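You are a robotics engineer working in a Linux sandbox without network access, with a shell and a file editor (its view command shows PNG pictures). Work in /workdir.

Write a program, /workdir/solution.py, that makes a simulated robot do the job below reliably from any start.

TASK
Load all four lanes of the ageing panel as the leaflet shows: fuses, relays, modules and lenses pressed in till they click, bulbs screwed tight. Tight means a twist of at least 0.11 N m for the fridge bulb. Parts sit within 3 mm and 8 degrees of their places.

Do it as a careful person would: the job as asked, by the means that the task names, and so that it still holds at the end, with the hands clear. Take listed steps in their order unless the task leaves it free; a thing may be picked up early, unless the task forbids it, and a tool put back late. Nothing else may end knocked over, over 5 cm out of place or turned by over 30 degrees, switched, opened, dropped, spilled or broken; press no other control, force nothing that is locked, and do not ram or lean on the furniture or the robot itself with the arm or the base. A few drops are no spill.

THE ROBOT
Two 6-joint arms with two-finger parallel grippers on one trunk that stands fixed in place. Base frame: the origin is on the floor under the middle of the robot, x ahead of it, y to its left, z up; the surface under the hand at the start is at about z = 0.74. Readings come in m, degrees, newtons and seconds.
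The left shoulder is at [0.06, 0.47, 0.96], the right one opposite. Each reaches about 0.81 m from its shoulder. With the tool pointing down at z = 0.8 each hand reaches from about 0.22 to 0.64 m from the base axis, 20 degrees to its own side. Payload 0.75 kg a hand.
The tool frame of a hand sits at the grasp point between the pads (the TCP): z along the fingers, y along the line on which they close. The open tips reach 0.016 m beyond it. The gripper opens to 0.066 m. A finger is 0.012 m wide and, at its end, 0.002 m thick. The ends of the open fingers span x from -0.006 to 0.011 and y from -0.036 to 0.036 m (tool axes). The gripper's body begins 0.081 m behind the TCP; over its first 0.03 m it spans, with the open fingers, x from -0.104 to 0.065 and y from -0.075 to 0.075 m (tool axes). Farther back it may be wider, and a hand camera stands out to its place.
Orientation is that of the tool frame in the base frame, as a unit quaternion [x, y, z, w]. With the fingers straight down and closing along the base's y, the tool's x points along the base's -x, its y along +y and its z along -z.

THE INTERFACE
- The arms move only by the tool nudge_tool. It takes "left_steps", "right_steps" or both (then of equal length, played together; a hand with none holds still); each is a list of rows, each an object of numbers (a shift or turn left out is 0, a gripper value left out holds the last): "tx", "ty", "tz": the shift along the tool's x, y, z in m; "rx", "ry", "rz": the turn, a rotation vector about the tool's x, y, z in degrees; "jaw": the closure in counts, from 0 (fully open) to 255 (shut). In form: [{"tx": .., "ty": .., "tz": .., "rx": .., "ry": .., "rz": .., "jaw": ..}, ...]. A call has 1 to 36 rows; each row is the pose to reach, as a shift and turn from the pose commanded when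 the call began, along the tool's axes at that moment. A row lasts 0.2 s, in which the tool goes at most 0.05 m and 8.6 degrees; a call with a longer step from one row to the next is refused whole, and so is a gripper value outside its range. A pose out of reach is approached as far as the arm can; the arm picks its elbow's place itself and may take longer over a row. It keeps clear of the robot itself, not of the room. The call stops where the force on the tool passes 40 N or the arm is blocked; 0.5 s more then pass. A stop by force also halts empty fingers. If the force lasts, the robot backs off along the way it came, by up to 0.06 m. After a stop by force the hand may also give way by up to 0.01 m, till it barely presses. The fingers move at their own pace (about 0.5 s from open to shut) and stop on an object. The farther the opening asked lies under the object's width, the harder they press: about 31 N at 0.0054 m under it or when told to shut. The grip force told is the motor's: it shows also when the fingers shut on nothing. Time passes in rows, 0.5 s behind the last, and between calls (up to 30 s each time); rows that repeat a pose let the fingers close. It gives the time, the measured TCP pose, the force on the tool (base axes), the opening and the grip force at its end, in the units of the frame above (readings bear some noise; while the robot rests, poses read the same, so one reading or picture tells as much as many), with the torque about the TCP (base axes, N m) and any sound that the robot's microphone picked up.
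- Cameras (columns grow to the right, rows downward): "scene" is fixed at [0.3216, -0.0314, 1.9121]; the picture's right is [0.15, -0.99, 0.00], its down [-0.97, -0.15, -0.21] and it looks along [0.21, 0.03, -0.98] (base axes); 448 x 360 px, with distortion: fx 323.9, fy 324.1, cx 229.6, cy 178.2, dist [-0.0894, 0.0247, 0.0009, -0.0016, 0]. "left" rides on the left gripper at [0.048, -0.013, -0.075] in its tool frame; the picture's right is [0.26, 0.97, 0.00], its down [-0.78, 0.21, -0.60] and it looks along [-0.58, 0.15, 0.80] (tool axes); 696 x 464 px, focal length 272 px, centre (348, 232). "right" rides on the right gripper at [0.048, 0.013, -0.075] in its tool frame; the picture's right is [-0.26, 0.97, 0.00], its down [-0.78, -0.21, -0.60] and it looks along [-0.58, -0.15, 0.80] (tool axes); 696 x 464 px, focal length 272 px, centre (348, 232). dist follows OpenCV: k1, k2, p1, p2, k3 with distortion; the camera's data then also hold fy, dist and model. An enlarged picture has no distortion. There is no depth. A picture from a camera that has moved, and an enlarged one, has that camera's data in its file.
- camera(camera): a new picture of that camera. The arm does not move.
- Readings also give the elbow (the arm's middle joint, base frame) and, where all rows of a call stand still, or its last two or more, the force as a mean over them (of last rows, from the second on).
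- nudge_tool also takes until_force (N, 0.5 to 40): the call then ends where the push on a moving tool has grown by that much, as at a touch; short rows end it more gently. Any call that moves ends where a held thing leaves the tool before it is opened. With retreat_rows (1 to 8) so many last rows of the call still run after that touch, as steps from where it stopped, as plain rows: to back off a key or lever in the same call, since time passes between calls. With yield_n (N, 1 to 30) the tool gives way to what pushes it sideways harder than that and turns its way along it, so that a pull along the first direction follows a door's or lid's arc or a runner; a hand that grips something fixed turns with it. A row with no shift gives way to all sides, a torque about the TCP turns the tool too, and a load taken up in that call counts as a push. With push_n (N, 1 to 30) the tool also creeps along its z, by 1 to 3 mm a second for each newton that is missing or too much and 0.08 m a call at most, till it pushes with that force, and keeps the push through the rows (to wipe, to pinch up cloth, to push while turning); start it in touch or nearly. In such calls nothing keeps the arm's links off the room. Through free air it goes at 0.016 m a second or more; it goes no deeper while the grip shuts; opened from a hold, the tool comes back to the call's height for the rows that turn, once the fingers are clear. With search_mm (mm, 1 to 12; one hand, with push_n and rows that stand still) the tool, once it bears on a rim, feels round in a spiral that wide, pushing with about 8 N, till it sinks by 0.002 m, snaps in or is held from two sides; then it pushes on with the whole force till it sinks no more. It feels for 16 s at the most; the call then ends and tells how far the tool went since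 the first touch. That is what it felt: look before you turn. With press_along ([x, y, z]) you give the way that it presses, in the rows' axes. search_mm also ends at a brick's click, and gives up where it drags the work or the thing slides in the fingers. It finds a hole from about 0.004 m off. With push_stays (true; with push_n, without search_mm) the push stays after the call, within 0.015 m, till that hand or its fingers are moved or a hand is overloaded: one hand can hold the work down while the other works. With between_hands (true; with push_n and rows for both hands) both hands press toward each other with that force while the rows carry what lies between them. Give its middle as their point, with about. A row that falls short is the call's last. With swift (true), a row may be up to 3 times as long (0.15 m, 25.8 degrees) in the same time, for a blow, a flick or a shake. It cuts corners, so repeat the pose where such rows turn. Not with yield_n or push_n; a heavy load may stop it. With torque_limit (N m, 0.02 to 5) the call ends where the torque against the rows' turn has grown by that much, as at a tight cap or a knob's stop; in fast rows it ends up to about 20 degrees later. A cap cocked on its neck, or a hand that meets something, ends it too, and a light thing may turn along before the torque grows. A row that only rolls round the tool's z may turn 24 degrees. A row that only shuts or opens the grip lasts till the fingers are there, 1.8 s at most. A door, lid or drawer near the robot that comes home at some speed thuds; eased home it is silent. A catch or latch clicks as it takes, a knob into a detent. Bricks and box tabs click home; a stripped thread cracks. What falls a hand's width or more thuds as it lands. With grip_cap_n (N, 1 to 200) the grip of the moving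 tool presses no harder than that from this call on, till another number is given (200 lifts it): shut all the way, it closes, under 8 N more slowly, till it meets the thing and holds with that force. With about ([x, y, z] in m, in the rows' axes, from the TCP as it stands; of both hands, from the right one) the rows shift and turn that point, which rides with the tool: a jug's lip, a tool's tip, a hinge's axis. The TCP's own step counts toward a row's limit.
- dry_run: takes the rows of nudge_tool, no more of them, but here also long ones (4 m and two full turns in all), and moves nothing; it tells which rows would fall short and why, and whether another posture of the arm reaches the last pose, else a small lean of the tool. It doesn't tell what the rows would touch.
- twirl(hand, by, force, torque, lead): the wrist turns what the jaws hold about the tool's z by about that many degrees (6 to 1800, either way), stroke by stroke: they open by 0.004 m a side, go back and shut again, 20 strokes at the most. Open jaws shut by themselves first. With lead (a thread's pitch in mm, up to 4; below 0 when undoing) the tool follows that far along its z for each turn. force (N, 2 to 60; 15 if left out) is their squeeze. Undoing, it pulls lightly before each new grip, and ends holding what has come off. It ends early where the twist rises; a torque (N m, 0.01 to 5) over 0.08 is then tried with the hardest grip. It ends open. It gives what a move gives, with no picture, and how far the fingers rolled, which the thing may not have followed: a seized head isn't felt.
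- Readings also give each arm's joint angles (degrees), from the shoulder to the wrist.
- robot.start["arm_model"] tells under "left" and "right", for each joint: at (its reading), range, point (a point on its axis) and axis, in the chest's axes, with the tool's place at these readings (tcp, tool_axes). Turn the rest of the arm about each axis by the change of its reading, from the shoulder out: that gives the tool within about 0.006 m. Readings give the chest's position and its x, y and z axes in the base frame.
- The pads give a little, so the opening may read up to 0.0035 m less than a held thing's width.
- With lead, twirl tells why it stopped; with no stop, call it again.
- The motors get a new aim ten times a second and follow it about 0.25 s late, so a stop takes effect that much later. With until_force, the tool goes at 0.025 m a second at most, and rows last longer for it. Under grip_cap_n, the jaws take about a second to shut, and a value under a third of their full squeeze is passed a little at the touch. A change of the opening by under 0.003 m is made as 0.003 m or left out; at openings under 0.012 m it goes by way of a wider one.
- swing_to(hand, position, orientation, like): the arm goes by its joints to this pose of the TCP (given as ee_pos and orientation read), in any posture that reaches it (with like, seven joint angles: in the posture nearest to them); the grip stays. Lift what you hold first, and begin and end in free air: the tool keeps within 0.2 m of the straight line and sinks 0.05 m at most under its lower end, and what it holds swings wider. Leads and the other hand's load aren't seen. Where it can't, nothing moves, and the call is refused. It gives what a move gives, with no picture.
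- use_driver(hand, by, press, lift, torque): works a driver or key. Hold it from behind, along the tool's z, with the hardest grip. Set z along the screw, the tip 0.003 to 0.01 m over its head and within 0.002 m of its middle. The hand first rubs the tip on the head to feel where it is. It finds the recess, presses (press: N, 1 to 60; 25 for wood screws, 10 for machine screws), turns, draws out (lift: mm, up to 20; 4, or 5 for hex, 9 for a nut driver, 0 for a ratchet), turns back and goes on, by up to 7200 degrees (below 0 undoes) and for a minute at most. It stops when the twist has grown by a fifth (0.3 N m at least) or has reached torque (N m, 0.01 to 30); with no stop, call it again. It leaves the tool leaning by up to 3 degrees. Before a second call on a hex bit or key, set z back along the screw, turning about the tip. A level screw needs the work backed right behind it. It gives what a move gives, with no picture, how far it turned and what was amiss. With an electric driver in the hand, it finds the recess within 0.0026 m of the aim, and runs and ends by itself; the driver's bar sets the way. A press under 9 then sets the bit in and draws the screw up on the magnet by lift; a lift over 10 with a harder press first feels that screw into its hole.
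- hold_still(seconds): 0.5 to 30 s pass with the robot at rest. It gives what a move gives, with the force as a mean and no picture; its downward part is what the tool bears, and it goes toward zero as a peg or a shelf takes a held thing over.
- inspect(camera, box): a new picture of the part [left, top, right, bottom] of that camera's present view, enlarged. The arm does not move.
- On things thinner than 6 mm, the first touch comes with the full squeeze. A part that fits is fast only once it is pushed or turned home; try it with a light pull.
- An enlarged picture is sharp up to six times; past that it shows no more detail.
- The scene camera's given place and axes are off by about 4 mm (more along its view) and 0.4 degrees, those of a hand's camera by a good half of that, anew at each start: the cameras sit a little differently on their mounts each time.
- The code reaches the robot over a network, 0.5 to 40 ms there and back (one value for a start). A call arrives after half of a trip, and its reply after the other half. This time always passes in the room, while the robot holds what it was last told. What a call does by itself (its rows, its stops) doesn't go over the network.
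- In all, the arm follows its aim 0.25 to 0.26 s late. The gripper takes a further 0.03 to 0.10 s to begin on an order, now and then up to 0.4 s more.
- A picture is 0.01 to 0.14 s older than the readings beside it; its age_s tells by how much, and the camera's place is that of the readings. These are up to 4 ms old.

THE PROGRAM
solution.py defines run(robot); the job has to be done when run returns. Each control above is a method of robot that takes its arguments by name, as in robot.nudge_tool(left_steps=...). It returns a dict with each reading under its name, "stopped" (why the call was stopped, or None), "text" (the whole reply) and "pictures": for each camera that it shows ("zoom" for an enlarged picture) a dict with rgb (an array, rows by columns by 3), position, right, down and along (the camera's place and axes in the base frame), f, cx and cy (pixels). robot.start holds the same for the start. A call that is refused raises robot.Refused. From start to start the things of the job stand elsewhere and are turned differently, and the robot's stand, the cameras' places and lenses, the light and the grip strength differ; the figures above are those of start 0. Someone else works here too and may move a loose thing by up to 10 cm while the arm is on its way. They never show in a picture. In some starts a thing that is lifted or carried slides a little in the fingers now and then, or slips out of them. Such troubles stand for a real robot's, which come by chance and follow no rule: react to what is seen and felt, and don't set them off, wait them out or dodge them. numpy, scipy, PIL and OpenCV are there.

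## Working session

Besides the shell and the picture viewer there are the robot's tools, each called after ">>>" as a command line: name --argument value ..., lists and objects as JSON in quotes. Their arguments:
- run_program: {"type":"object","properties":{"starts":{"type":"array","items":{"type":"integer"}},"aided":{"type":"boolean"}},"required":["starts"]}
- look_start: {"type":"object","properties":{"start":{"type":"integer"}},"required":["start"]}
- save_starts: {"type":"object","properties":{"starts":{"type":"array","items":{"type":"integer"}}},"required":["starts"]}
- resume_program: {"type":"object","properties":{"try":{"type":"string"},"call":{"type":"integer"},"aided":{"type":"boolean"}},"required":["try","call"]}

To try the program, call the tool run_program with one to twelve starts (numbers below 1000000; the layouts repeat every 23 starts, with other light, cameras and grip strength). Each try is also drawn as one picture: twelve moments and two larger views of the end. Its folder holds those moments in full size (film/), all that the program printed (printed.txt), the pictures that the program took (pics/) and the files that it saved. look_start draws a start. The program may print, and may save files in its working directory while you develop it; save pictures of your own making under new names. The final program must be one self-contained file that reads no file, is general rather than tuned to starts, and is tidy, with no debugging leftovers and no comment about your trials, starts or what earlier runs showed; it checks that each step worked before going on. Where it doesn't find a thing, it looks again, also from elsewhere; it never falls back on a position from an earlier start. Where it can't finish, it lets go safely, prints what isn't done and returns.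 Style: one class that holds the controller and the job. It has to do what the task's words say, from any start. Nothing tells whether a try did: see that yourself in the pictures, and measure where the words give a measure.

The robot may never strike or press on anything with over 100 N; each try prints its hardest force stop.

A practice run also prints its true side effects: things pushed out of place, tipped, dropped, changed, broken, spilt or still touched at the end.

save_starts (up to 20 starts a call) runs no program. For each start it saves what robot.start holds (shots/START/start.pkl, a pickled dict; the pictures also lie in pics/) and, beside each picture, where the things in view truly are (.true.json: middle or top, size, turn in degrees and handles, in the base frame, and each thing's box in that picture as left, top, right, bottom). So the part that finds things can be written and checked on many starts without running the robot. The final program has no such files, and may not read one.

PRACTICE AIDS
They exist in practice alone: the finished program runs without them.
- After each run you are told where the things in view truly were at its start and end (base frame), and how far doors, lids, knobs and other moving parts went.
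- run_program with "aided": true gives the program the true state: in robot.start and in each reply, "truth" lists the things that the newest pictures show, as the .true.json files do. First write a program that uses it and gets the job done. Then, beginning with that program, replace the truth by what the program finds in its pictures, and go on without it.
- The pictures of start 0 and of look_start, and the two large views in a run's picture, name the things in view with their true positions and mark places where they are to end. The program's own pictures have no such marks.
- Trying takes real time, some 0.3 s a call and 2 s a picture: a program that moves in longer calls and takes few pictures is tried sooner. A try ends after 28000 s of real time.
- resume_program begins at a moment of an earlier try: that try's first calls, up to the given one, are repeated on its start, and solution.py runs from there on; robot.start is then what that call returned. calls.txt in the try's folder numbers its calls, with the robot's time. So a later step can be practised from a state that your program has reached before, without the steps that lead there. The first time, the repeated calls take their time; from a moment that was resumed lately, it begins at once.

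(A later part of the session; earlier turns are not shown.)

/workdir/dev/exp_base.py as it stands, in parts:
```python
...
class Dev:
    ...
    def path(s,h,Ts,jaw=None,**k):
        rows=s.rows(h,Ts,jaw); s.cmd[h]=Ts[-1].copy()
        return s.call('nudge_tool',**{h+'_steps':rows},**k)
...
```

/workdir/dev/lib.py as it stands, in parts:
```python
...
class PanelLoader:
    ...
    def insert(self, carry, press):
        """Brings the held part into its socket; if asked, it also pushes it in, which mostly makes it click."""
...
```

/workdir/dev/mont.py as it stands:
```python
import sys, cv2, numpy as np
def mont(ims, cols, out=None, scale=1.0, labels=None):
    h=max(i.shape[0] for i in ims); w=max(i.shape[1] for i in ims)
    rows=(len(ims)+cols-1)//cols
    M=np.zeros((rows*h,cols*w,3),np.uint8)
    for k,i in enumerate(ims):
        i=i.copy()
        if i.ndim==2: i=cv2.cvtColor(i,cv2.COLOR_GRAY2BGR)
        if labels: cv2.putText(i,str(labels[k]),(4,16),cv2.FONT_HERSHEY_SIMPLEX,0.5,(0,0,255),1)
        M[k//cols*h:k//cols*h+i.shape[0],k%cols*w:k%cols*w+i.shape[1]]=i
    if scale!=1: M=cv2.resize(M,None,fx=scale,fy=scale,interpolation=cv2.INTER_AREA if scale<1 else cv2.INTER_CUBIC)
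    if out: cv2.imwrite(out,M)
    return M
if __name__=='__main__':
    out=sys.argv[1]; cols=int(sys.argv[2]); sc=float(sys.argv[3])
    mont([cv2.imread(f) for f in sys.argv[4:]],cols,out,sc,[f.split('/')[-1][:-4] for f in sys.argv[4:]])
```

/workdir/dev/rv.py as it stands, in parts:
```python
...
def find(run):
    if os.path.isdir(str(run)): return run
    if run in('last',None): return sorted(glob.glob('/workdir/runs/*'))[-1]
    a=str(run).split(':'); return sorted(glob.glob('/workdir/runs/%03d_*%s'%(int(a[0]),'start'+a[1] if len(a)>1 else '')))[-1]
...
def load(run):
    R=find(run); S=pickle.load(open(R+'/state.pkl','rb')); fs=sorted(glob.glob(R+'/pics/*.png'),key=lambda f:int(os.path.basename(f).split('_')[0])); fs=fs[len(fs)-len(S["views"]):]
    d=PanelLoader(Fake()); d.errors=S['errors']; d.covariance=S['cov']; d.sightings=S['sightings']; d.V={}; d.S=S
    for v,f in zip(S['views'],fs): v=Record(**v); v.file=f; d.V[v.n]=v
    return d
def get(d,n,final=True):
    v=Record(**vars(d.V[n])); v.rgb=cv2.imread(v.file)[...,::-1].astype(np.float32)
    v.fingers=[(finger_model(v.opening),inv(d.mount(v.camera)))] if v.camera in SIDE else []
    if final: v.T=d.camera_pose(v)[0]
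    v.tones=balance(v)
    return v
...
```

```bash
cd /workdir; grep -E "=====|  off|pressed|snap|home|pop|passed" runs/038_start3/dev.txt | sed -E 's/ +/ /g; s/ stops so far[^/]*//' | cut -c1-150
```

```text
 ===== orange lens 3
 off [-0.6 -0.75 1.71 -0.3 0.38 -0.09] land
 off [-0.07 -0.2 2.27 -0.94 -0. 1.07] twisted
 off [-0. -0.08 2.31 -1.09 0.01 1.34] twisted
 off [ 0.03 0.01 2.66 -1.29 -0.23 1.33] lifted
 off [ 0.06 -0.04 2.91 -1.27 -0.21 1.34] lifted
 pressed 12 [-0.39 0.05 -2.52 -0.14 0.23 0.09]
 pressed 20 [-0.36 -0.23 -3.06 -0. 0.35 0. ]
 off [-0.61 -0.17 0.58 -0.13 -0.52 1.37] pressed
 off [ 0.37 0.26 0.77 0.59 -0.7 -0.12] twisted
 off [ 0.19 -0.14 0.85 0.75 -0.63 -0.89] twisted
 off [ 0.03 -0.32 1.12 1. -0.51 -1.31] lifted
 off [-0.05 -0.35 1.36 1.04 -0.39 -1.34] lifted
 off [-0.17 -0.38 1.73 1.04 -0.31 -1.33] lifted
 off [-0.19 -0.37 1.95 1.1 -0.31 -1.34] lifted
 pressed 12 [-0.15 0. -1.62 0.03 0.12 -0.11]
 pressed 20 [-0.33 0.28 -2.16 0.35 0.23 -0.5 ]
 off [-0.45 -0.12 0.57 0.09 -0.71 -1.33] pressed
 off [ 0.87 1.22 5.72 -0.25 -1.4 -0.01] land
 off [ 1.43 -0.66 5.2 -0.58 -0.49 -0.34] land
 off [-0.46 -0.31 1.12 -0.71 0.24 -0.63] land
 off [ 0.03 0.33 1.72 -1.33 -0.16 0.57] twisted
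 off [ 0.06 0.14 2.14 -2.05 -0.39 1.31] twisted
 off [ 0.04 0.2 2.75 -2.21 -0.43 1.3 ] lifted
 pressed 12 [-0.24 -0.03 -2.11 -0.13 0.11 0.09]
 pressed 20 [-0.3 -0.45 -2.74 -0.14 0.26 0.09]
 off [-0.38 -0.09 0.63 -0.9 -0.76 1.22] pressed
 off [ 0.09 0.33 0.52 0.14 -0.71 -0.1 ] twisted
 off [ 0.17 -0.05 0.68 0.44 -0.67 -0.92] twisted
 off [ 0.05 -0.32 0.85 0.71 -0.6 -1.35] lifted
 off [-0.2 -0.37 1.27 0.82 -0.5 -1.34] lifted
 off [-0.27 -0.35 1.56 0.75 -0.47 -1.37] lifted
 off [-0.31 -0.33 1.79 0.76 -0.49 -1.39] lifted
 pressed 12 [ 0.14 0.19 -1.63 0.02 0.14 -0.1 ]
 pressed 20 [ 0.05 0.46 -2.18 0.3 0.26 -0.28]
 off [-0.33 -0.09 0.33 -0.2 -0.71 -1.32] pressed
 off [-0.42 0.55 5.23 -0.78 -0.51 -0.32] land
 off [-0.72 -0.61 1.67 -0.92 -0.19 -0.03] land
 off [-0.61 -0.42 1.63 -1.07 -0.21 0.34] twisted
 off [-0.51 -0.23 1.8 -1.19 -0.28 0.81] twisted
 off [-0.4 0.06 2.26 -1.42 -0.29 1.31] lifted
 off [-0.13 -0. 2.7 -1.5 -0.59 1.33] lifted
 off [-0.09 -0.01 2.88 -1.43 -0.58 1.34] lifted
 pressed 12 [-0. 0.3 -2.4 -0.13 -0. 0.1 ]
 pressed 20 [-0.08 -0.38 -3.04 0. 0.15 0.01]
 off [-0.45 -0.15 0.48 -0.32 -0.71 1.32] pressed
 off [-0.06 -0.33 0.64 0.22 -0.73 0.02] twisted
 off [ 0.03 -0.3 0.71 0.77 -0.64 -1.3 ] twisted
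 off [-0.07 -0.36 0.97 0.84 -0.53 -1.33] lifted
 off [-0.17 -0.3 1.34 0.92 -0.4 -1.34] lifted
 off [-0.18 -0.34 1.4 1.01 -0.28 -1.34] lifted
 off [-0.26 -0.34 1.72 1.02 -0.27 -1.35] lifted
 pressed 12 [-0.16 0.09 -1.42 0.02 0.14 -0.1 ]
 pressed 20 [-0.25 0.35 -1.88 0.27 0.26 -0.17]
 off [-0.4 -0.17 0.55 0.02 -0.71 -1.34] pressed
 off [-0.41 -1.08 5.48 0.12 -0.41 -0.26] land
 off [-0.74 -0.72 1.97 -0.24 -0.21 -0.1 ] land
 off [-0.5 -0.28 2.05 -0.59 -0.29 1.01] twisted
 off [ 0.01 -0.09 2.2 -0.67 -0.54 1.36] twisted
 off [-0.05 -0.08 2.39 -0.66 -0.56 1.38] lifted
 off [-0.06 -0.1 2.49 -0.59 -0.55 1.39] lifted
 off [-0.08 -0.1 2.69 -0.59 -0.54 1.4 ] lifted
 off [-0.07 -0.12 2.9 -0.64 -0.6 1.39] lifted
 pressed 12 [ 0.02 0.02 -2.94 -0.04 0.13 0.24]
 pressed 20 [ 0.02 -0.07 -3.14 -0.04 0.13 0.24]
 off [-0.56 -0.13 0.55 -0.13 -0.62 1.45] pressed
 off [ 0.03 -0.3 0.63 0.17 -0.73 0.32] twisted
 off [ 0.16 -0.1 0.91 0.68 -0.56 -0.86] twisted
 off [ 0.03 -0.32 1.07 0.86 -0.43 -1.33] lifted
 off [-0.04 -0.36 1.34 0.96 -0.26 -1.34] lifted
 off [-0.08 -0.36 1.55 0.98 -0.25 -1.34] lifted
 off [-0.14 -0.36 1.78 1.02 -0.24 -1.35] lifted
 pressed 12 [-0.29 0.18 -1.53 0.03 0.23 -0.11]
 pressed 20 [-0.36 0.2 -1.77 0.14 0.35 -0.09]
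 off [-0.42 -0.25 0.72 0.4 -0.69 -1.35] pressed
 home orange lens 1.00 0.93 [-0.36 -0.12 0.57 -0.24 -0.07 0.22] at [ 465.9 -209.3 776.5] [([0.469, -0.205, 0.775], -90.0, 0)]
 ===== clear lens 2
 off [-0.55 -0.55 1.58 -0.21 0.79 0.02] land
 off [-0.31 -0.1 1.6 -0.49 0.68 1.04] twisted
 off [-0.22 0.1 1.82 -0.63 0.69 1.4 ] twisted
 off [-0.21 0.14 2.45 -0.77 0.62 1.4 ] lifted
 off [-0.21 0.13 3.02 -0.71 0.64 1.41] lifted
 pressed 12 [-0.08 0. -3.02 -0.01 0.13 0.13]
 pressed 20 [-0.15 -0.08 -3.26 0.1 0.25 0.14]
 off [-0.27 0.09 0.2 -0.15 -0.18 1.38] pressed
 off [-0.48 0.35 0.77 0.11 0.02 0.13] twisted
 off [-0.3 -0.13 0.78 0.42 0.23 -1.13] twisted
 off [ 0.04 -0.1 1.03 0.51 0.28 -1.34] lifted
 off [-0.06 -0.07 1.3 0.53 0.3 -1.34] lifted
 off [-0.11 -0.12 1.57 0.57 0.32 -1.34] lifted
 off [-0.13 -0.12 1.82 0.64 0.35 -1.35] lifted
 pressed 12 [ 0.16 0.06 -1.93 0.03 0.35 -0.23]
 pressed 20 [ 0.15 0.37 -2.47 0.26 0.24 -0.19]
 off [-0.26 0.08 0.12 0.04 -0.08 -1.32] pressed
 off [-0.66 -0.46 1.73 -0.55 0.12 0.02] land
 off [-0.51 -0.19 1.74 -0.67 0.03 0.61] twisted
 off [-0.33 0.11 2.02 -0.83 -0.09 1.35] twisted
 off [-0.31 0.16 2.25 -0.86 -0.05 1.41] lifted
 off [-0.31 0.14 2.53 -0.89 -0.02 1.41] lifted
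 off [-0.31 0.09 2.75 -0.81 -0.1 1.43] lifted
 pressed 12 [ 0.16 0.22 -2.72 0.01 0.01 0.01]
 pressed 20 [ 0.25 0.02 -3.22 -0.01 0.01 0.13]
 off [-0.3 0.07 0.12 -0.06 -0.18 1.41] pressed
 off [-0.05 0.17 0.24 0.12 -0.18 0.31] twisted
 off [ 0.01 0.1 0.31 0.52 -0.12 -1.05] twisted
 off [-0.27 -0.04 0.8 0.57 0.1 -1.28] lifted
 off [-0.3 -0.12 1.06 0.72 0.07 -1.27] lifted
 off [-0.29 -0.16 1.41 0.69 0.11 -1.28] lifted
 off [-0.28 -0.16 1.73 0.66 0.17 -1.31] lifted
 pressed 12 [ 0.14 0.29 -1.72 0. 0.12 0. ]
 pressed 20 [ 0.18 0.42 -2.15 0.14 0.23 -0.21]
 off [-0.31 0.05 0.24 0.23 -0.17 -1.27] pressed
 off [ 0.55 -0.07 4.98 -0.04 0.51 -0.27] land
 off [ 0.23 0.83 5. -0.17 0.13 0.12] land
 off [-0.64 -0.5 2.3 -0.58 0.27 0.06] land
 off [-0.47 -0.21 2.17 -0.69 0.16 0.69] twisted
 off [-0.34 0.09 2.27 -0.81 0.1 1.23] twisted
 off [-0.26 0.16 2.9 -0.95 0.08 1.43] lifted
 pressed 12 [ 0.05 -0.18 -2.92 -0.01 0.01 0.13]
 pressed 20 [ 0.14 -0.38 -3.32 -0.02 0.02 0.25]
 off [-0.28 0.03 0.06 -0.02 -0.15 1.41] pressed
 off [ 0.01 0.09 0.22 0.18 -0.16 0.61] twisted
 off [ 0.23 0.15 0.39 0.61 -0.06 -0.66] twisted
 off [ 0.19 -0.07 0.5 0.7 0.09 -1.28] lifted
 off [ 0.13 -0.06 0.82 0.72 0.13 -1.28] lifted
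 off [ 0.02 -0.06 1.21 0.68 0.19 -1.29] lifted
 off [-0.03 -0.06 1.53 0.63 0.25 -1.31] lifted
 pressed 12 [-0.26 0. -1.71 0.02 0.12 -0.11]
 pressed 20 [-0.2 -0.03 -1.93 0. 0.24 0. ]
 off [-0.28 0.02 0.24 0.44 -0.1 -1.28] pressed
 off [-0.96 -0.5 4.9 0.07 -0.47 -0.32] land
 off [-0.34 1.11 5.38 0.44 -0.52 -0.11] land
 off [-0.72 -0.13 5.14 0.13 -0.14 -0.12] land
 home clear lens 1.00 0.99 [-0.17 -0.11 0.32 -0.03 -0.15 -0.47] at [ 466.6 -138.9 775.9] [([0.469, -0.135, 0.775], -91.0, 0)]
 ===== orange lens 1
 off [-0.63 -0.66 2.05 0.28 0.32 0.12] land
 off [-0.27 0.01 1.53 -0.03 0.16 1.37] twisted
 off [-0.27 0.03 1.68 0.01 0.17 1.5 ] twisted
 off [-0.28 0.01 2.21 -0.02 0.17 1.51] lifted
 off [-0.3 0.01 2.64 0.01 0.19 1.53] lifted
 off [-0.32 0.03 3.05 0.11 0.18 1.55] lifted
 pressed 12 [ 0.33 -0.1 -3.13 -0.02 0.13 0.13]
 pressed 20 [ 0.33 -0.1 -3.23 -0.02 0.13 0.13]
 off [-0.28 0.07 0.14 0.11 -0.27 1.53] pressed
 off [ 0.12 0.11 0.39 0.58 -0.15 0.57] twisted
 off [ 0.39 0.31 0.43 0.82 -0.2 -0.25] twisted
 off [ 0.16 -0.13 0.81 1.21 -0.01 -1.14] lifted
 off [ 0.13 -0.21 1.09 1.34 -0.01 -1.2 ] lifted
 off [ 0.14 -0.17 1.16 1.34 0.02 -1.21] lifted
 off [ 0.11 -0.2 1.43 1.46 -0. -1.2 ] lifted
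 pressed 12 [-0.15 0.19 -1.22 0. 0.12 0. ]
 pressed 20 [-0.2 0.43 -1.84 0.16 0.23 -0.32]
 off [ 0.06 0.1 0.23 0.39 -0.21 -1.26] pressed
 off [ 0.45 1.08 5.4 0.83 0.04 -0.17] land
 off [-1.08 1.37 5.2 0.24 -0.08 0.42] land
 off [-0.62 -0.58 1.05 0.14 0.33 0.08] land
 off [-0.54 -0.42 1.07 0.07 0.36 0.47] twisted
 off [-0.22 0. 1.23 -0.01 0.19 1.53] twisted
 off [-0.27 -0.01 1.4 0.04 0.22 1.53] lifted
 off [-0.29 -0.03 1.92 -0. 0.19 1.54] lifted
 off [-0.29 -0.01 2.38 -0. 0.22 1.53] lifted
 off [-0.29 -0.01 2.83 -0.02 0.23 1.54] lifted
 pressed 12 [-0.23 0.11 -2.91 -0.03 0.01 0.25]
 pressed 20 [-0.17 0.09 -3.03 -0.03 0.12 0.24]
 off [-0.26 0.04 0.18 0.17 -0.19 1.53] pressed
 off [ 0.05 0.24 0.36 0.55 -0.12 0.47] twisted
 off [ 0.32 0.2 0.4 0.9 -0.15 -0.5 ] twisted
 off [ 0.13 -0.17 0.82 1.29 0.1 -1.22] lifted
 off [ 0.18 -0.22 0.97 1.64 0.44 -1.18] lifted
 off [ 0.16 -0.24 1.09 1.72 0.41 -1.16] lifted
 off [ 0.1 -0.3 1.5 1.69 0.47 -1.17] lifted
 pressed 12 [-0.15 0.29 -1.11 0. 0.12 0. ]
 pressed 20 [-0.26 0.44 -1.43 0.14 0.12 -0.2 ]
 off [-0.02 -0.14 0.53 1.24 -0.14 -1.22] pressed
 off [-0.13 -0.91 5.47 0.18 -0.42 -0.36] land
 off [-0.68 -0.61 2.38 0.24 -0.05 0.03] land
 off [-0.4 -0.15 2.22 0.02 -0.11 1.2 ] twisted
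 off [-0.33 -0.03 2.28 0.01 -0.13 1.46] twisted
 off [-0.35 -0.06 2.46 0.02 -0.11 1.46] lifted
 off [-0.34 -0.01 2.77 0.03 -0.21 1.46] lifted
 pressed 12 [ 0.16 -0.09 -3.11 -0.02 0.01 0.25]
 pressed 20 [ 0.06 -0.09 -3.21 -0.02 0.01 0.25]
 off [-0.27 -0.02 0.11 0.2 -0.24 1.51] pressed
 off [ 0.27 0.05 0.3 0.75 -0.17 0.5 ] twisted
 off [ 0.49 0.44 0.45 0.94 -0.07 0.04] twisted
 off [ 0.25 -0.1 0.7 1.32 0.2 -0.93] lifted
 off [ 0.17 -0.22 0.81 1.42 0.24 -1.23] lifted
 off [ 0.18 -0.23 0.92 1.51 0.15 -1.21] lifted
 off [ 0.18 -0.25 1.1 1.58 0.13 -1.2 ] lifted
 pressed 12 [-0.13 0.15 -0.9 -0.11 0.11 -0.02]
 pressed 20 [-0.26 0.23 -1.1 -0.1 0.23 -0.13]
 off [-0. -0.14 0.46 1.25 -0.16 -1.22] pressed
 off [ 1.31 0.43 5.34 0.67 -0.61 -0.04] land
 off [-0.19 -0.37 2.1 0.57 0.05 -0.07] land
 off [-0.45 -0.26 2.42 0.22 0.07 1.04] twisted
 off [-0.34 -0.08 2.55 0.22 0.03 1.5 ] twisted
 off [-0.34 -0.12 2.78 0.15 0.03 1.49] lifted
 pressed 12 [ 0.05 0.16 -3.1 -0.13 0.11 0.11]
 pressed 20 [ 0.05 0.16 -3.2 -0.13 0.11 0.11]
 off [-0.27 -0.06 0.16 0.24 -0.15 1.47] pressed
 off [ 0.21 0.36 0.37 0.83 -0.09 -0.05] twisted
 off [ 0.38 0.18 0.39 0.97 -0.05 -0.41] twisted
 off [ 0.19 -0.25 0.64 1.31 0.21 -1.24] lifted
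 off [ 0.17 -0.28 0.88 1.32 0.25 -1.26] lifted
 off [ 0.15 -0.26 1.11 1.34 0.25 -1.27] lifted
 off [ 0.16 -0.27 1.34 1.33 0.25 -1.27] lifted
 pressed 12 [-0.26 0.03 -0.93 0.11 0.12 0.02]
 pressed 20 [-0.22 0.16 -1.19 -0.1 0.11 -0.13]
 off [ 0. -0.16 0.44 1.01 -0.06 -1.25] pressed
 home orange lens 1.00 0.80 [ 1.53 -0.42 3.22 0.26 5.59 -0.04] at [468.4 -68.8 779.1] [([0.471, -0.065, 0.778], -90.0, 5)]
 ===== clear lens 0
 off [-0.61 -0.48 2.55 0.11 0.91 -0.18] land
 off [-0.36 0.45 3.76 -0.2 0.81 0.63] twisted
 off [-0.12 0.18 3.76 -0.49 0.76 1.23] twisted
 pressed 12 [-0.56 0.27 -4.12 0.06 0.49 0.15]
 pressed 20 [-0.63 0.2 -4.47 0.4 0.98 0.12]
 off [-0.46 0.07 0.34 0.29 0.3 1.35] pressed
 off [-0.13 0.32 0.47 0.61 0.28 0.46] twisted
 off [ 0.08 0.33 0.54 1.06 0.35 -0.19] twisted
 off [ 0.04 -0.17 1.5 1.6 0.47 -1.27] lifted
 off [ 0.05 -0.21 1.7 1.72 0.67 -1.26] lifted
 off [ 0.07 -0.21 1.66 1.74 0.78 -1.28] lifted
 off [ 0.08 -0.17 1.68 1.75 0.87 -1.3 ] lifted
 pressed 12 [-0.18 0.06 -1.45 -0.01 0.25 0. ]
 pressed 20 [-0.48 0.83 -2.73 0.74 0.74 -0.14]
 off [-0.18 0.17 0.27 0.23 0.26 -1.26] pressed
 off [-0.69 -0.44 2.47 -0.28 0.63 -0.14] land
 off [-0.61 -0.32 2.4 -0.48 0.56 0.44] twisted
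 off [-0.44 0.05 2.64 -0.75 0.41 1.13] twisted
 off [-0.01 0.16 4.07 -0.69 0.14 1.39] lifted
 pressed 12 [-0.46 -0.02 -4.22 0.09 0.49 0.04]
 pressed 20 [-0.51 -0. -4.46 0.2 0.63 0.08]
 off [-0.43 0.08 0.3 0.13 0.32 1.32] pressed
 off [ 0.44 0.03 1.94 0.7 0.51 -0.05] twisted
 off [ 0.18 -0.07 3.34 1.28 0.85 -1.09] twisted
 pressed 12 [-0.61 0.36 -3.27 -0. 0.37 0.01]
 pressed 20 [-0.56 0.47 -3.51 0.11 0.48 0.04]
 off [-0.27 0. 0.45 0.89 0.15 -1.31] pressed
 off [ 1.01 0.61 5.18 0.01 0.24 -0.3 ] land
 off [-0.05 -0.33 3.02 -0.51 0.53 0.18] land
 off [-0.46 0.05 3.27 -0.9 0.4 0.89] twisted
 off [-0.21 0.03 3.22 -1.06 0.22 1.46] twisted
 pressed 12 [-0.13 -0. -3.6 0.07 0.37 0.15]
 pressed 20 [-0.08 -0.18 -4.02 -0.05 0.6 0.12]
 off [-0.27 -0.09 0.04 0.18 0.08 1.41] pressed
 off [0.48 0.36 2.64 0.78 0.3 0.02] twisted
 off [ 0.25 0.14 3.93 0.9 0.31 -0.85] twisted
 pressed 12 [-0.8 -0.03 -3.96 0.05 0.36 -0.21]
 pressed 20 [-0.53 0.32 -4.57 0.4 0.72 -0.24]
 off [-0.28 0.13 0.19 0.15 0.06 -1.32] pressed
 off [-0.03 1.75 5.06 -0.14 -0.33 -0.1 ] land
 off [-0.45 -0.18 2.16 -0.7 1.06 -0.39] land
 off [-0.39 0.02 2.14 -1.13 1. 0.71] twisted
 off [-0.24 0.3 2.39 -1.34 0.98 1.34] twisted
 off [-0.18 0.35 4. -1.34 0.86 1.4 ] lifted
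 pressed 12 [-0.09 -0.21 -4.26 -0.05 0.24 0.24]
 pressed 20 [-0.16 -0.22 -4.52 0.02 0.47 0.38]
 off [-0.36 0.02 0.33 0.36 -0.03 1.51] pressed
 off [-0.55 -0.28 0.64 0.69 0.19 0.24] twisted
 off [-0.01 -0.13 0.82 1.26 0.37 -1.16] twisted
 off [-0.27 -0.09 1.35 1.37 0.57 -1.23] lifted
 off [-0.24 -0.09 1.69 1.39 0.67 -1.25] lifted
 off [-0.19 -0.12 2.28 1.55 0.85 -1.25] lifted
 off [-0.16 -0.11 2.64 1.53 0.97 -1.3 ] lifted
 pressed 12 [-0.2 0.35 -2.36 0.01 0.36 -0.11]
 pressed 20 [-0.23 0.5 -2.85 0.14 0.82 -0.21]
 off [-0.29 0.07 0.32 0.57 -0.16 -1.26] pressed
 off [-0.85 -0.07 5.28 0.08 0.21 -0.35] land
 off [-0.63 -0.3 1.68 -0.69 0.3 -0.01] land
 off [-0.35 0.39 1.61 -0.89 0.21 1.12] twisted
 off [-0.34 0.28 1.62 -0.92 0.21 1.39] twisted
 off [ 1.12 2.35 6.2 -1.05 -0.03 2.35] lifted
 pressed 12 [ 0.07 0. -1.6 -0.36 0.11 0.63]
 pressed 20 [ 0.04 0.07 -1.72 -0.39 0.25 0.73]
 off [ 1. 2.22 4.87 -1.54 0.71 3.07] pressed
 off [ 1.21 2.04 5.11 -0.86 0.73 1.95] twisted
 off [ 2.66 0.69 5.32 -0.44 0.8 0.51] twisted
 pressed 12 [ 0.72 0.1 -3.16 0.62 0.22 -1.51]
 pressed 20 [ 0.77 0.11 -3.3 0.71 0.34 -1.37]
 off [ 2.99 0.58 2.63 0.14 5.52 -0.47] pressed
 home clear lens 1.00 1.00 [1.82 0.01 2.92 0.25 4.77 0.97] at [468.6 1.8 778.8] [([0.471, 0.005, 0.778], -89.0, 5)]
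```

```bash
cd /workdir; cat > dev/t30.py <<'E'
import sys; sys.path.insert(0,'/workdir/dev')
from rv import *
import pickle
for st in range(6):
    S=pickle.load(open(find('37:%d'%st)+'/state.pkl','rb'))
    V=[v for v in S['views'] if v.get('truth')]
    print('start',st)
    best=max(V[:12],key=lambda v:sum('lens' in t['name'] or 'module' in t['name'] for t in v['truth']))
    print('  first',[(t['name'][:7],t['centre'][:2],t['yaw']) for t in best['truth'] if 'lens' in t['name'] or 'module' in t['name']])
    f=lambda v,n:[(t['name'][:6],int(round((0.0055-t['centre'][1])/0.07))) for t in v['truth'] if n in t['name'] and t['centre'][2]>0.768 and abs(t['centre'][0]-0.53)<0.1 and t['centre'][2]<0.803 and -0.22<t['centre'][1]<0.02]
    for n in ('fuse','relay','module','lens','bulb'):
        print('  ',n,f(max(V[::-1],key=lambda v:len(f(v,n))),n))
print(V[5]['truth'][0]); print({t['name'] for v in V for t in v['truth']})
E
python3 dev/t30.py; cat start0/pics/000_scene.true.json 2>/dev/null | head -c 1500; ls start0 start0/pics shots/0 shots/0/pics
```

```text
start 0
  first [('chip mo', [0.446, -0.334], -121.0), ('chip mo', [0.511, -0.371], -100.0), ('chip mo', [0.393, -0.405], -88.0), ('chip mo', [0.421, -0.515], -80.0), ('clear l', [0.584, -0.338], -86.0), ('orange ', [0.683, -0.37], -106.0), ('clear l', [0.587, -0.444], -91.0), ('orange ', [0.662, -0.528], -76.0)]
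   fuse [('banded', 0), ('banded', 1), ('banded', 2), ('banded', 3)]
   relay [('blue r', 0), ('black ', 1), ('black ', 2), ('blue r', 3)]
   module [('chip m', 3), ('chip m', 2), ('chip m', 1), ('chip m', 0)]
   lens [('clear ', 2), ('orange', 3), ('clear ', 0), ('orange', 1)]
   bulb []
start 1
  first [('chip mo', [0.375, -0.322], -53.0), ('chip mo', [0.394, -0.396], -94.0), ('chip mo', [0.511, -0.327], -92.0), ('chip mo', [0.407, -0.548], -56.0), ('clear l', [0.594, -0.306], -98.0), ('orange ', [0.716, -0.414], -96.0), ('clear l', [0.594, -0.392], -121.0), ('orange ', [0.629, -0.469], -70.0)]
   fuse [('banded', 0), ('banded', 1), ('banded', 2), ('banded', 3)]
   relay [('blue r', 3), ('black ', 2), ('black ', 1), ('blue r', 0)]
   module [('chip m', 3), ('chip m', 1), ('chip m', 2), ('chip m', 0)]
   lens [('clear ', 2), ('orange', 1), ('clear ', 0), ('orange', 3)]
   bulb []
start 2
  first [('chip mo', [0.504, -0.331], -111.0), ('chip mo', [0.435, -0.288], -109.0), ('chip mo', [0.457, -0.389], -103.0), ('chip mo', [0.499, -0.514], -124.0), ('clear l', [0.631, -0.289], -73.0), ('orange ', [0.703, -0.359], -107.0), ('clear l', [0.572, -0.413], -68.0), ('orange ', [0.723, -0.481], -101.0)]
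   fuse [('banded', 0), ('banded', 1), ('banded', 2), ('banded', 3)]
   relay [('blue r', 0), ('black ', 1), ('black ', 2), ('blue r', 3)]
   module [('chip m', 2), ('chip m', 3), ('chip m', 1), ('chip m', 0)]
   lens [('orange', 3)]
   bulb []
start 3
  first [('chip mo', [0.506, -0.333], -73.0), ('chip mo', [0.435, -0.415], -92.0), ('chip mo', [0.512, -0.42], -66.0), ('chip mo', [0.391, -0.471], -60.0), ('clear l', [0.596, -0.341], -86.0), ('orange ', [0.683, -0.355], -71.0), ('clear l', [0.657, -0.43], -79.0), ('orange ', [0.576, -0.488], -61.0)]
   fuse [('banded', 0), ('banded', 1), ('banded', 2), ('banded', 3)]
   relay [('blue r', 0), ('black ', 2), ('black ', 1), ('blue r', 3)]
   module [('chip m', 3), ('chip m', 2), ('chip m', 1), ('chip m', 0)]
   lens [('clear ', 2), ('orange', 3), ('orange', 1)]
   bulb []
start 4
  first [('chip mo', [0.442, -0.306], -62.0), ('chip mo', [0.41, -0.417], -59.0), ('chip mo', [0.521, -0.37], -77.0), ('chip mo', [0.473, -0.553], -119.0), ('clear l', [0.603, -0.3], -74.0), ('orange ', [0.672, -0.466], -104.0), ('clear l', [0.59, -0.382], -89.0), ('orange ', [0.462, -0.484], -79.0)]
   fuse [('banded', 0), ('banded', 1), ('banded', 2), ('banded', 3)]
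   relay [('blue r', 3), ('black ', 2), ('black ', 1), ('blue r', 0)]
   module [('chip m', 3), ('chip m', 1), ('chip m', 2), ('chip m', 0)]
   lens [('clear ', 2), ('orange', 1), ('clear ', 0), ('orange', 3)]
   bulb []
start 5
  first [('chip mo', [0.429, -0.309], -55.0), ('chip mo', [0.375, -0.391], -115.0), ('chip mo', [0.475, -0.455], -54.0), ('chip mo', [0.47, -0.389], -55.0), ('clear l', [0.658, -0.335], -76.0), ('orange ', [0.692, -0.431], -113.0), ('clear l', [0.557, -0.381], -92.0), ('orange ', [0.527, -0.521], -107.0)]
   fuse [('banded', 0), ('banded', 1), ('banded', 2), ('banded', 3)]
   relay [('blue r', 0), ('black ', 1), ('black ', 2), ('blue r', 3)]
   module [('chip m', 3), ('chip m', 2), ('chip m', 0), ('chip m', 1)]
   lens [('clear ', 0), ('orange', 3), ('clear ', 2), ('orange', 1)]
   bulb [('fridge', 0)]
{'name': 'banded fuse', 'centre': [0.571, 0.308, 0.753], 'size': [0.051, 0.014, 0.014], 'yaw': -3.0, 'tilt': 9, 'foot_top_z': [0.745, 0.761]}
{'fridge bulb', 'blue relay', 'clear lens', 'orange lens', 'black relay', 'banded fuse', 'chip module'}
shots/0:
pics
start.pkl

shots/0/pics:
000_left.json
000_left.png
000_left.true.json
000_right.json
000_right.png
000_right.true.json
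000_scene.json
000_scene.png
000_scene.true.json

start0:
pics

start0/pics:
000_left.json
000_left.png
000_right.json
000_right.png
000_scene.json
000_scene.png
```

View /workdir/start0/pics/000_scene.png

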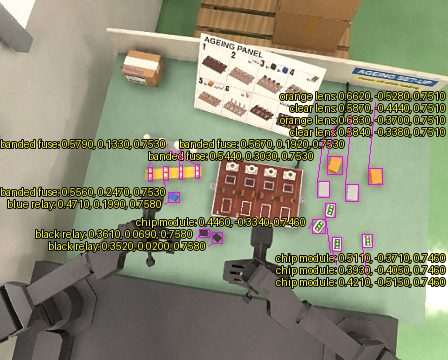

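```bash
cd /workdir; python3 - <<'E'
import json,glob
for s in range(23):
    t=json.load(open(f'shots/{s}/pics/000_scene.true.json'))
    t=t if isinstance(t,list) else t.get('things',t)
    g=lambda n:[(round(a['centre'][0]*100),round(a['centre'][1]*100)) for a in t if n in a['name']]
    L=g('lens'); print(s,L,'OK' if len(L)==4 and L[0][1]>L[2][1] and L[1][1]>L[3][1] else '??', 'bulb',[b[1] for b in g('bulb')],'fuse',[b[1] for b in g('fuse')], 'yaws',[int(a['yaw']) for a in t if 'relay' in a['name']])
E
grep -h "home b.* relay" runs/037_start*/dev.txt | sed -E 's/ +/ /g' | cut -c1-150 | head -34
```

```text
0 [(58, -34), (68, -37), (59, -44), (66, -53)] OK bulb [] fuse [30, 25, 19, 13] yaws [-117, -86, -123, -109]
1 [(59, -31), (72, -41), (59, -39), (63, -47)] OK bulb [] fuse [31, 26, 20, 14] yaws [-71, -88, -70, -90]
2 [(63, -29), (70, -36), (57, -41), (72, -48)] OK bulb [] fuse [33, 27, 21, 15] yaws [-84, -88, -69, -103]
3 [(60, -34), (68, -36), (66, -43), (58, -49)] OK bulb [] fuse [30, 25, 19, 13] yaws [-78, -88, -92, -60]
4 [(60, -30), (67, -47), (59, -38), (46, -48)] OK bulb [] fuse [30, 24, 19, 13] yaws [-101, -119, -75, -121]
5 [(66, -34), (69, -43), (56, -38), (53, -52)] OK bulb [] fuse [31, 25, 20, 14] yaws [-97, -109, -98, -95]
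6 [(64, -30), (72, -39), (61, -39), (64, -49)] OK bulb [] fuse [31, 26, 20, 14] yaws [-94, -98, -60, -121]
7 [(68, -33), (71, -42), (56, -31), (63, -54)] ?? bulb [] fuse [32, 27, 21, 15] yaws [-121, -108, -68, -117]
8 [(68, -32), (69, -44), (60, -41), (57, -56)] OK bulb [] fuse [29, 24, 18, 12] yaws [-115, -95, -72, -104]
9 [(55, -33), (55, -46), (69, -39), (70, -55)] OK bulb [] fuse [34, 28, 22, 16] yaws [-58, -97, -85, -53]
10 [(67, -34), (65, -45), (59, -38), (50, -54)] OK bulb [] fuse [34, 28, 23, 17] yaws [-71, -77, -65, -88]
11 [(66, -32), (67, -48), (66, -40), (58, -55)] OK bulb [] fuse [31, 25, 20, 14] yaws [-60, -120, -69, -94]
12 [(66, -32), (67, -49), (57, -34), (59, -46)] ?? bulb [] fuse [30, 24, 18, 12] yaws [-110, -121, -95, -105]
13 [(57, -32), (50, -46), (67, -31), (68, -45)] ?? bulb [] fuse [34, 28, 23, 17] yaws [-109, -110, -102, -90]
14 [(60, -33), (52, -38), (68, -36), (57, -56)] OK bulb [] fuse [31, 25, 19, 13] yaws [-55, -95, -110, -57]
15 [(63, -30), (72, -47), (63, -40), (58, -53)] OK bulb [] fuse [33, 27, 22, 16] yaws [-123, -101, -103, -96]
16 [(58, -31), (51, -49), (57, -41), (72, -50)] OK bulb [] fuse [31, 26, 20, 14] yaws [-97, -113, -124, -103]
17 [(66, -32), (50, -42), (65, -40), (70, -56)] OK bulb [] fuse [29, 23, 18, 12] yaws [-98, -55, -88, -128]
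18 [(52, -38), (70, -37), (60, -41), (56, -52)] OK bulb [] fuse [32, 26, 21, 15] yaws [-88, -126, -113, -97]
19 [(59, -33), (54, -47), (70, -32), (73, -44)] ?? bulb [] fuse [30, 24, 19, 13] yaws [-84, -91, -91, -97]
20 [(60, -30), (58, -45), (70, -39), (62, -52)] OK bulb [] fuse [29, 23, 18, 12] yaws [-119, -94, -64, -101]
21 [(69, -33), (68, -39), (59, -40), (68, -47)] OK bulb [] fuse [35, 29, 23, 17] yaws [-117, -89, -91, -95]
22 [(69, -31), (68, -46), (72, -39), (47, -55)] OK bulb [] fuse [32, 26, 21, 15] yaws [-85, -86, -87, -75]
 home blue relay 0.98 0.91 [ 0.06 -0.27 1.12 -5.04 -0. 0.31] at [ 560.1 -208. 783.2] [([0.563, -0.204, 0.783], -89.0, 2)]
 home black relay 0.88 0.63 [-0.61 -0.52 1.03 -1.13 2.76 0.95] at [ 559.8 -138. 783.3] [([0.563, -0.135, 0.782], -88.0, 1)]
 home black relay 0.90 0.77 [ 1.26 -0.26 -0.66 2.6 -2.33 -0.67] at [561.4 -67.5 781.5] [([0.563, -0.065, 0.782], -92.0, 2)]
 home blue relay 0.98 0.82 [-0.56 0.3 1.07 -2.5 2.68 0.01] at [560.6 2.7 782.5] [([0.563, 0.006, 0.783], -89.0, 2)]
 home blue relay 0.95 0.87 [-0.1 -0.34 0.52 -2.4 -0.26 0.95] at [ 558.4 -213.2 783. ] [([0.563, -0.205, 0.782], -88.0, 1)]
 home black relay 0.89 0.68 [-0.67 -0.42 1.18 -3.06 2.64 0.45] at [ 558.8 -143. 783.8] [([0.563, -0.135, 0.783], -88.0, 2)]
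 home black relay 0.87 0.79 [-0.17 0.14 1.21 5.51 2.72 -1.4 ] at [560.1 -72. 783.7] [([0.563, -0.066, 0.783], -91.0, 2)]
 home black relay 0.94 0.88 [-0.63 0.8 0.63 1.81 -6.01 -0.12] at [559.3 -71.6 783.2] [([0.562, -0.065, 0.782], -91.0, 2)]
 home black relay 0.95 0.87 [ 0.87 0.38 -1. 1.87 -2.7 0.7 ] at [561.2 -71.8 781.5] [([0.563, -0.065, 0.782], -91.0, 1)]
 home blue relay 0.95 0.94 [ 1.78 1.34 0.44 -2.36 -1.1 0.29] at [564.3 -1. 782.1] [([0.563, 0.006, 0.783], -89.0, 3)]
 home blue relay 0.99 0.97 [-0.73 -0.74 1.34 -0.55 1.81 0.52] at [ 566. -202.7 783.4] [([0.563, -0.205, 0.783], -89.0, 1)]
 home black relay 0.99 0.90 [ 0.65 0.39 -0.55 2.95 -0.04 1.66] at [ 566.7 -131. 781.8] [([0.563, -0.135, 0.782], -91.0, 1)]
 home black relay 0.97 0.90 [ 0.22 0.7 -0.05 1.91 -5.54 -0.13] at [565.6 -60.8 782.4] [([0.563, -0.065, 0.782], -92.0, 0)]
 home blue relay 0.98 0.84 [ 0.73 0.8 1.51 -2.16 0.97 1.01] at [566.6 9. 783.1] [([0.563, 0.006, 0.784], -88.0, 2)]
 home blue relay 0.97 0.96 [-1.8 -0.32 2.05 -1.73 0.7 2.13] at [563.7 8.1 784. ] [([0.563, 0.005, 0.783], -89.0, 1)]
 home blue relay 0.97 0.96 [-0.71 -0.78 1.86 -2.53 2.16 0.59] at [ 559.3 -210. 784.5] [([0.563, -0.205, 0.783], -88.0, 1)]
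 home black relay 0.78 0.65 [-1.51 -1.93 5.62 -2.23 -0.55 1.64] at [ 558.5 -141.3 787.8] [([0.563, -0.134, 0.784], -89.0, 3)]
 home black relay 0.95 0.84 [-0.45 -0.3 -0.07 1.97 2.83 1.24] at [ 559.4 -139.4 782.5] [([0.563, -0.135, 0.782], -89.0, 2)]
 home black relay 0.90 0.67 [-0.39 -0.13 3.31 4.59 -2.58 1. ] at [559.5 -69. 785.7] [([0.562, -0.066, 0.786], -89.0, 6)]
 home black relay 0.96 0.61 [ 0.94 -0.32 1.52 9.4 0.84 -0.06] at [560.9 -69. 783.8] [([0.563, -0.067, 0.784], -90.0, 9)]
 home black relay 0.88 0.73 [ 0.2 1.13 -0.11 3.18 -0.66 0.69] at [560.2 -67.4 782.2] [([0.563, -0.065, 0.782], -90.0, 0)]
 home blue relay 0.96 0.82 [ 1.32 0.87 0.44 -2.85 0.46 0.45] at [562.6 1.3 782.1] [([0.563, 0.006, 0.783], -89.0, 3)]
 home blue relay 0.95 0.92 [-0.97 0.4 0.02 1.16 0.5 1.13] at [ 561.4 -205.1 782.7] [([0.562, -0.205, 0.782], -89.0, 2)]
 home black relay 0.98 0.85 [-1.03 -1.11 2.04 -0.58 0.66 0.17] at [ 561.2 -136.9 784.8] [([0.563, -0.135, 0.784], -89.0, 2)]
 home black relay 0.93 0.66 [-0.77 -1.28 1.3 7.25 0.98 -0.55] at [ 561.6 -136.9 784. ] [([0.563, -0.136, 0.783], -89.0, 3)]
 home black relay 0.94 0.78 [ 0.29 0.69 -0.78 0.58 -0.26 0.42] at [ 562.6 -134.8 781.9] [([0.563, -0.135, 0.782], -88.0, 0)]
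 home black relay 0.95 0.84 [ 1.58 -0.03 -1. 2.97 -1.46 1.16] at [563.7 -65.2 781.9] [([0.563, -0.065, 0.782], -92.0, 1)]
 home blue relay 0.97 0.94 [ 0.69 1.08 0.58 -3.54 -0.62 1.53] at [563.5 5.5 782.2] [([0.563, 0.006, 0.783], -89.0, 3)]
 home blue relay 0.96 0.87 [-0.08 -0.16 0.8 -4.54 -0.47 0.59] at [ 562.8 -204.5 783.4] [([0.563, -0.204, 0.783], -89.0, 2)]
 home black relay 0.97 0.72 [ 0.25 1.21 -0.99 1.22 -1.24 1.06] at [ 562.5 -132.9 781.3] [([0.563, -0.135, 0.782], -89.0, 1)]
 home black relay 0.90 0.70 [-0.98 -0.84 1.63 0.6 0.97 0.62] at [561.4 -65.2 784.4] [([0.563, -0.065, 0.784], -89.0, 2)]
 home black relay 0.92 0.74 [-1.03 -1.81 2.38 4.38 1.04 0.6 ] at [561.4 -66. 784.8] [([0.563, -0.066, 0.783], -89.0, 3)]
 home black relay 0.91 0.75 [-0.78 -1.62 1.41 0.73 2.26 0.64] at [561.4 -65.8 783.8] [([0.563, -0.065, 0.782], -88.0, 0)]
 home blue relay 0.91 0.92 [ 1.15 1.49 0.37 -3.08 -0.22 0.66] at [564.2 6.9 782.5] [([0.563, 0.006, 0.783], -89.0, 4)]
```

```bash
cd /workdir; grep -n "find .* lens" -B2 runs/038_start3/dev.txt | cut -c1-160 | grep -E "#|find"; cat dev/rv.py | head -40; ls runs/038_start3/pics | head -30 | tr '\n' ' '
```

```text
8-   #25 nu r 36  t 699.6 p 647.6 -508.9 855.1 F -9 2 1 M -0.04 0.13 0.01 w 46.9 0.0 stops so far: 1, the hardest at 48 N
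9-   #26 nu r 8  t 701.8 p 681.5 -358.5 800.6 F -8 0 2 M -0.05 0.15 0.04 w 46.9 0.1 stops so far: 1, the hardest at 48 N
10:   find orange lens 1.00 1.00 [ 0.16 -0.07 -1.55  0.    0.   -0.11] at [ 679.9 -359.6  749.8] [([0.683, -0.355, 0.751], -71.0, 0)]
361-   #206 nu r 15  t 875.7 p 596.0 -345.9 795.8 F -8 -2 2 M 0.02 -0.15 0.03 w 47.7 0.0 stops so far: 1, the hardest at 48 N
362:   find clear lens 1.00 1.00 [ 0.28 -0.35 -1.14 -0.    0.    0.02] at [ 593.1 -344.8  750.2] [([0.596, -0.341, 0.751], -86.0, 0)]
649-   #355 nu r 20  t 1021.0 p 576.0 -495.1 797.2 F 7 0 -2 M 0.0 0.15 0.09 w 47.7 0.1 stops so far: 1, the hardest at 48 N
650:   find orange lens 1.00 0.99 [ 0.16  0.05 -1.48  0.    0.    0.25] at [ 572.7 -491.9  749.8] [([0.576, -0.488, 0.751], -61.0, 0)]
997-   #533 nu r 20  t 1196.2 p 651.8 -442.5 799.0 F -2 0 1 M 0.0 -0.11 0.01 w 47.7 0.1 stops so far: 1, the hardest at 48 N
998:   find clear lens 0.99 0.99 [ 1.79  0.36 -2.5  -0.    0.    0.08] at [ 654.9 -433.2  748.8] [([0.657, -0.43, 0.751], -79.0, 0)]
import sys,glob,os; sys.path.insert(0,os.path.dirname(__file__))
from lib import *
from mont import mont
def find(run):
    if os.path.isdir(str(run)): return run
    if run in('last',None): return sorted(glob.glob('/workdir/runs/*'))[-1]
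    a=str(run).split(':'); return sorted(glob.glob('/workdir/runs/%03d_*%s'%(int(a[0]),'start'+a[1] if len(a)>1 else '')))[-1]
class Fake:
    def __init__(s): s.start=pickle.load(open('/workdir/shots/0/start.pkl','rb'))
def load(run):
    R=find(run); S=pickle.load(open(R+'/state.pkl','rb')); fs=sorted(glob.glob(R+'/pics/*.png'),key=lambda f:int(os.path.basename(f).split('_')[0])); fs=fs[len(fs)-len(S["views"]):]
    d=PanelLoader(Fake()); d.errors=S['errors']; d.covariance=S['cov']; d.sightings=S['sightings']; d.V={}; d.S=S
    for v,f in zip(S['views'],fs): v=Record(**v); v.file=f; d.V[v.n]=v
    return d
def get(d,n,final=True):
    v=Record(**vars(d.V[n])); v.rgb=cv2.imread(v.file)[...,::-1].astype(np.float32)
    v.fingers=[(finger_model(v.opening),inv(d.mount(v.camera)))] if v.camera in SIDE else []
    if final: v.T=d.camera_pose(v)[0]
    v.tones=balance(v)
    return v
def draw(view,res,scale=1):
    im=np.clip(view.rgb[...,::-1],0,255).astype(np.uint8).copy()
    if scale!=1: im=cv2.resize(im,None,fx=scale,fy=scale,interpolation=cv2.INTER_CUBIC)
    for r in res:
        uv=(r.edge.uv+0.5)*scale-0.5
        for p,h in zip(uv,getattr(r.edge,'hit',np.zeros(len(uv)))):
            cv2.circle(im,(int(p[0]*16),int(p[1]*16)),14,(255,255,0) if h else (255,0,255),-1,cv2.LINE_AA,4)
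    return im
if __name__=='__main__':
    # rv.py run cols scale [crop] n n n
    d=load(sys.argv[1]); a=sys.argv[4:]; crop=a and a[0]=='c'; a=a[1:] if crop else a; ims=[]; ns=[]
    for n in map(int,a):
        n=min(d.V,key=lambda k:abs(k-n-0.1)); im=cv2.imread(d.V[n].file); ns.append(n)
        if crop and d.V[n].camera in SIDE: im=im[40:340,148:548]
        ims.append(im)
    mont(ims,int(sys.argv[2]),'/workdir/v/a.png',float(sys.argv[3]),ns)
1000_right.json 1000_right.png 1002_right.json 1002_right.png 1005_right.json 1005_right.png 1008_right.json 1008_right.png 1010_right.json 1010_right.png 1012_right.json 1012_right.png 1014_right.json 1014_right.png 1016_right.json 1016_right.png 1018_right.json 1018_right.png 1020_right.json 1020_right.png 1023_right.json 1023_right.png 1026_right.json 1026_right.png 1031_right.json 1031_right.png 1034_right.json 1034_right.png 1036_right.json 1036_right.png 
```

```bash
cd /workdir; python3 dev/rv.py 38 2 1.1 c 27 356 207 534
```

```text
(no output)
```

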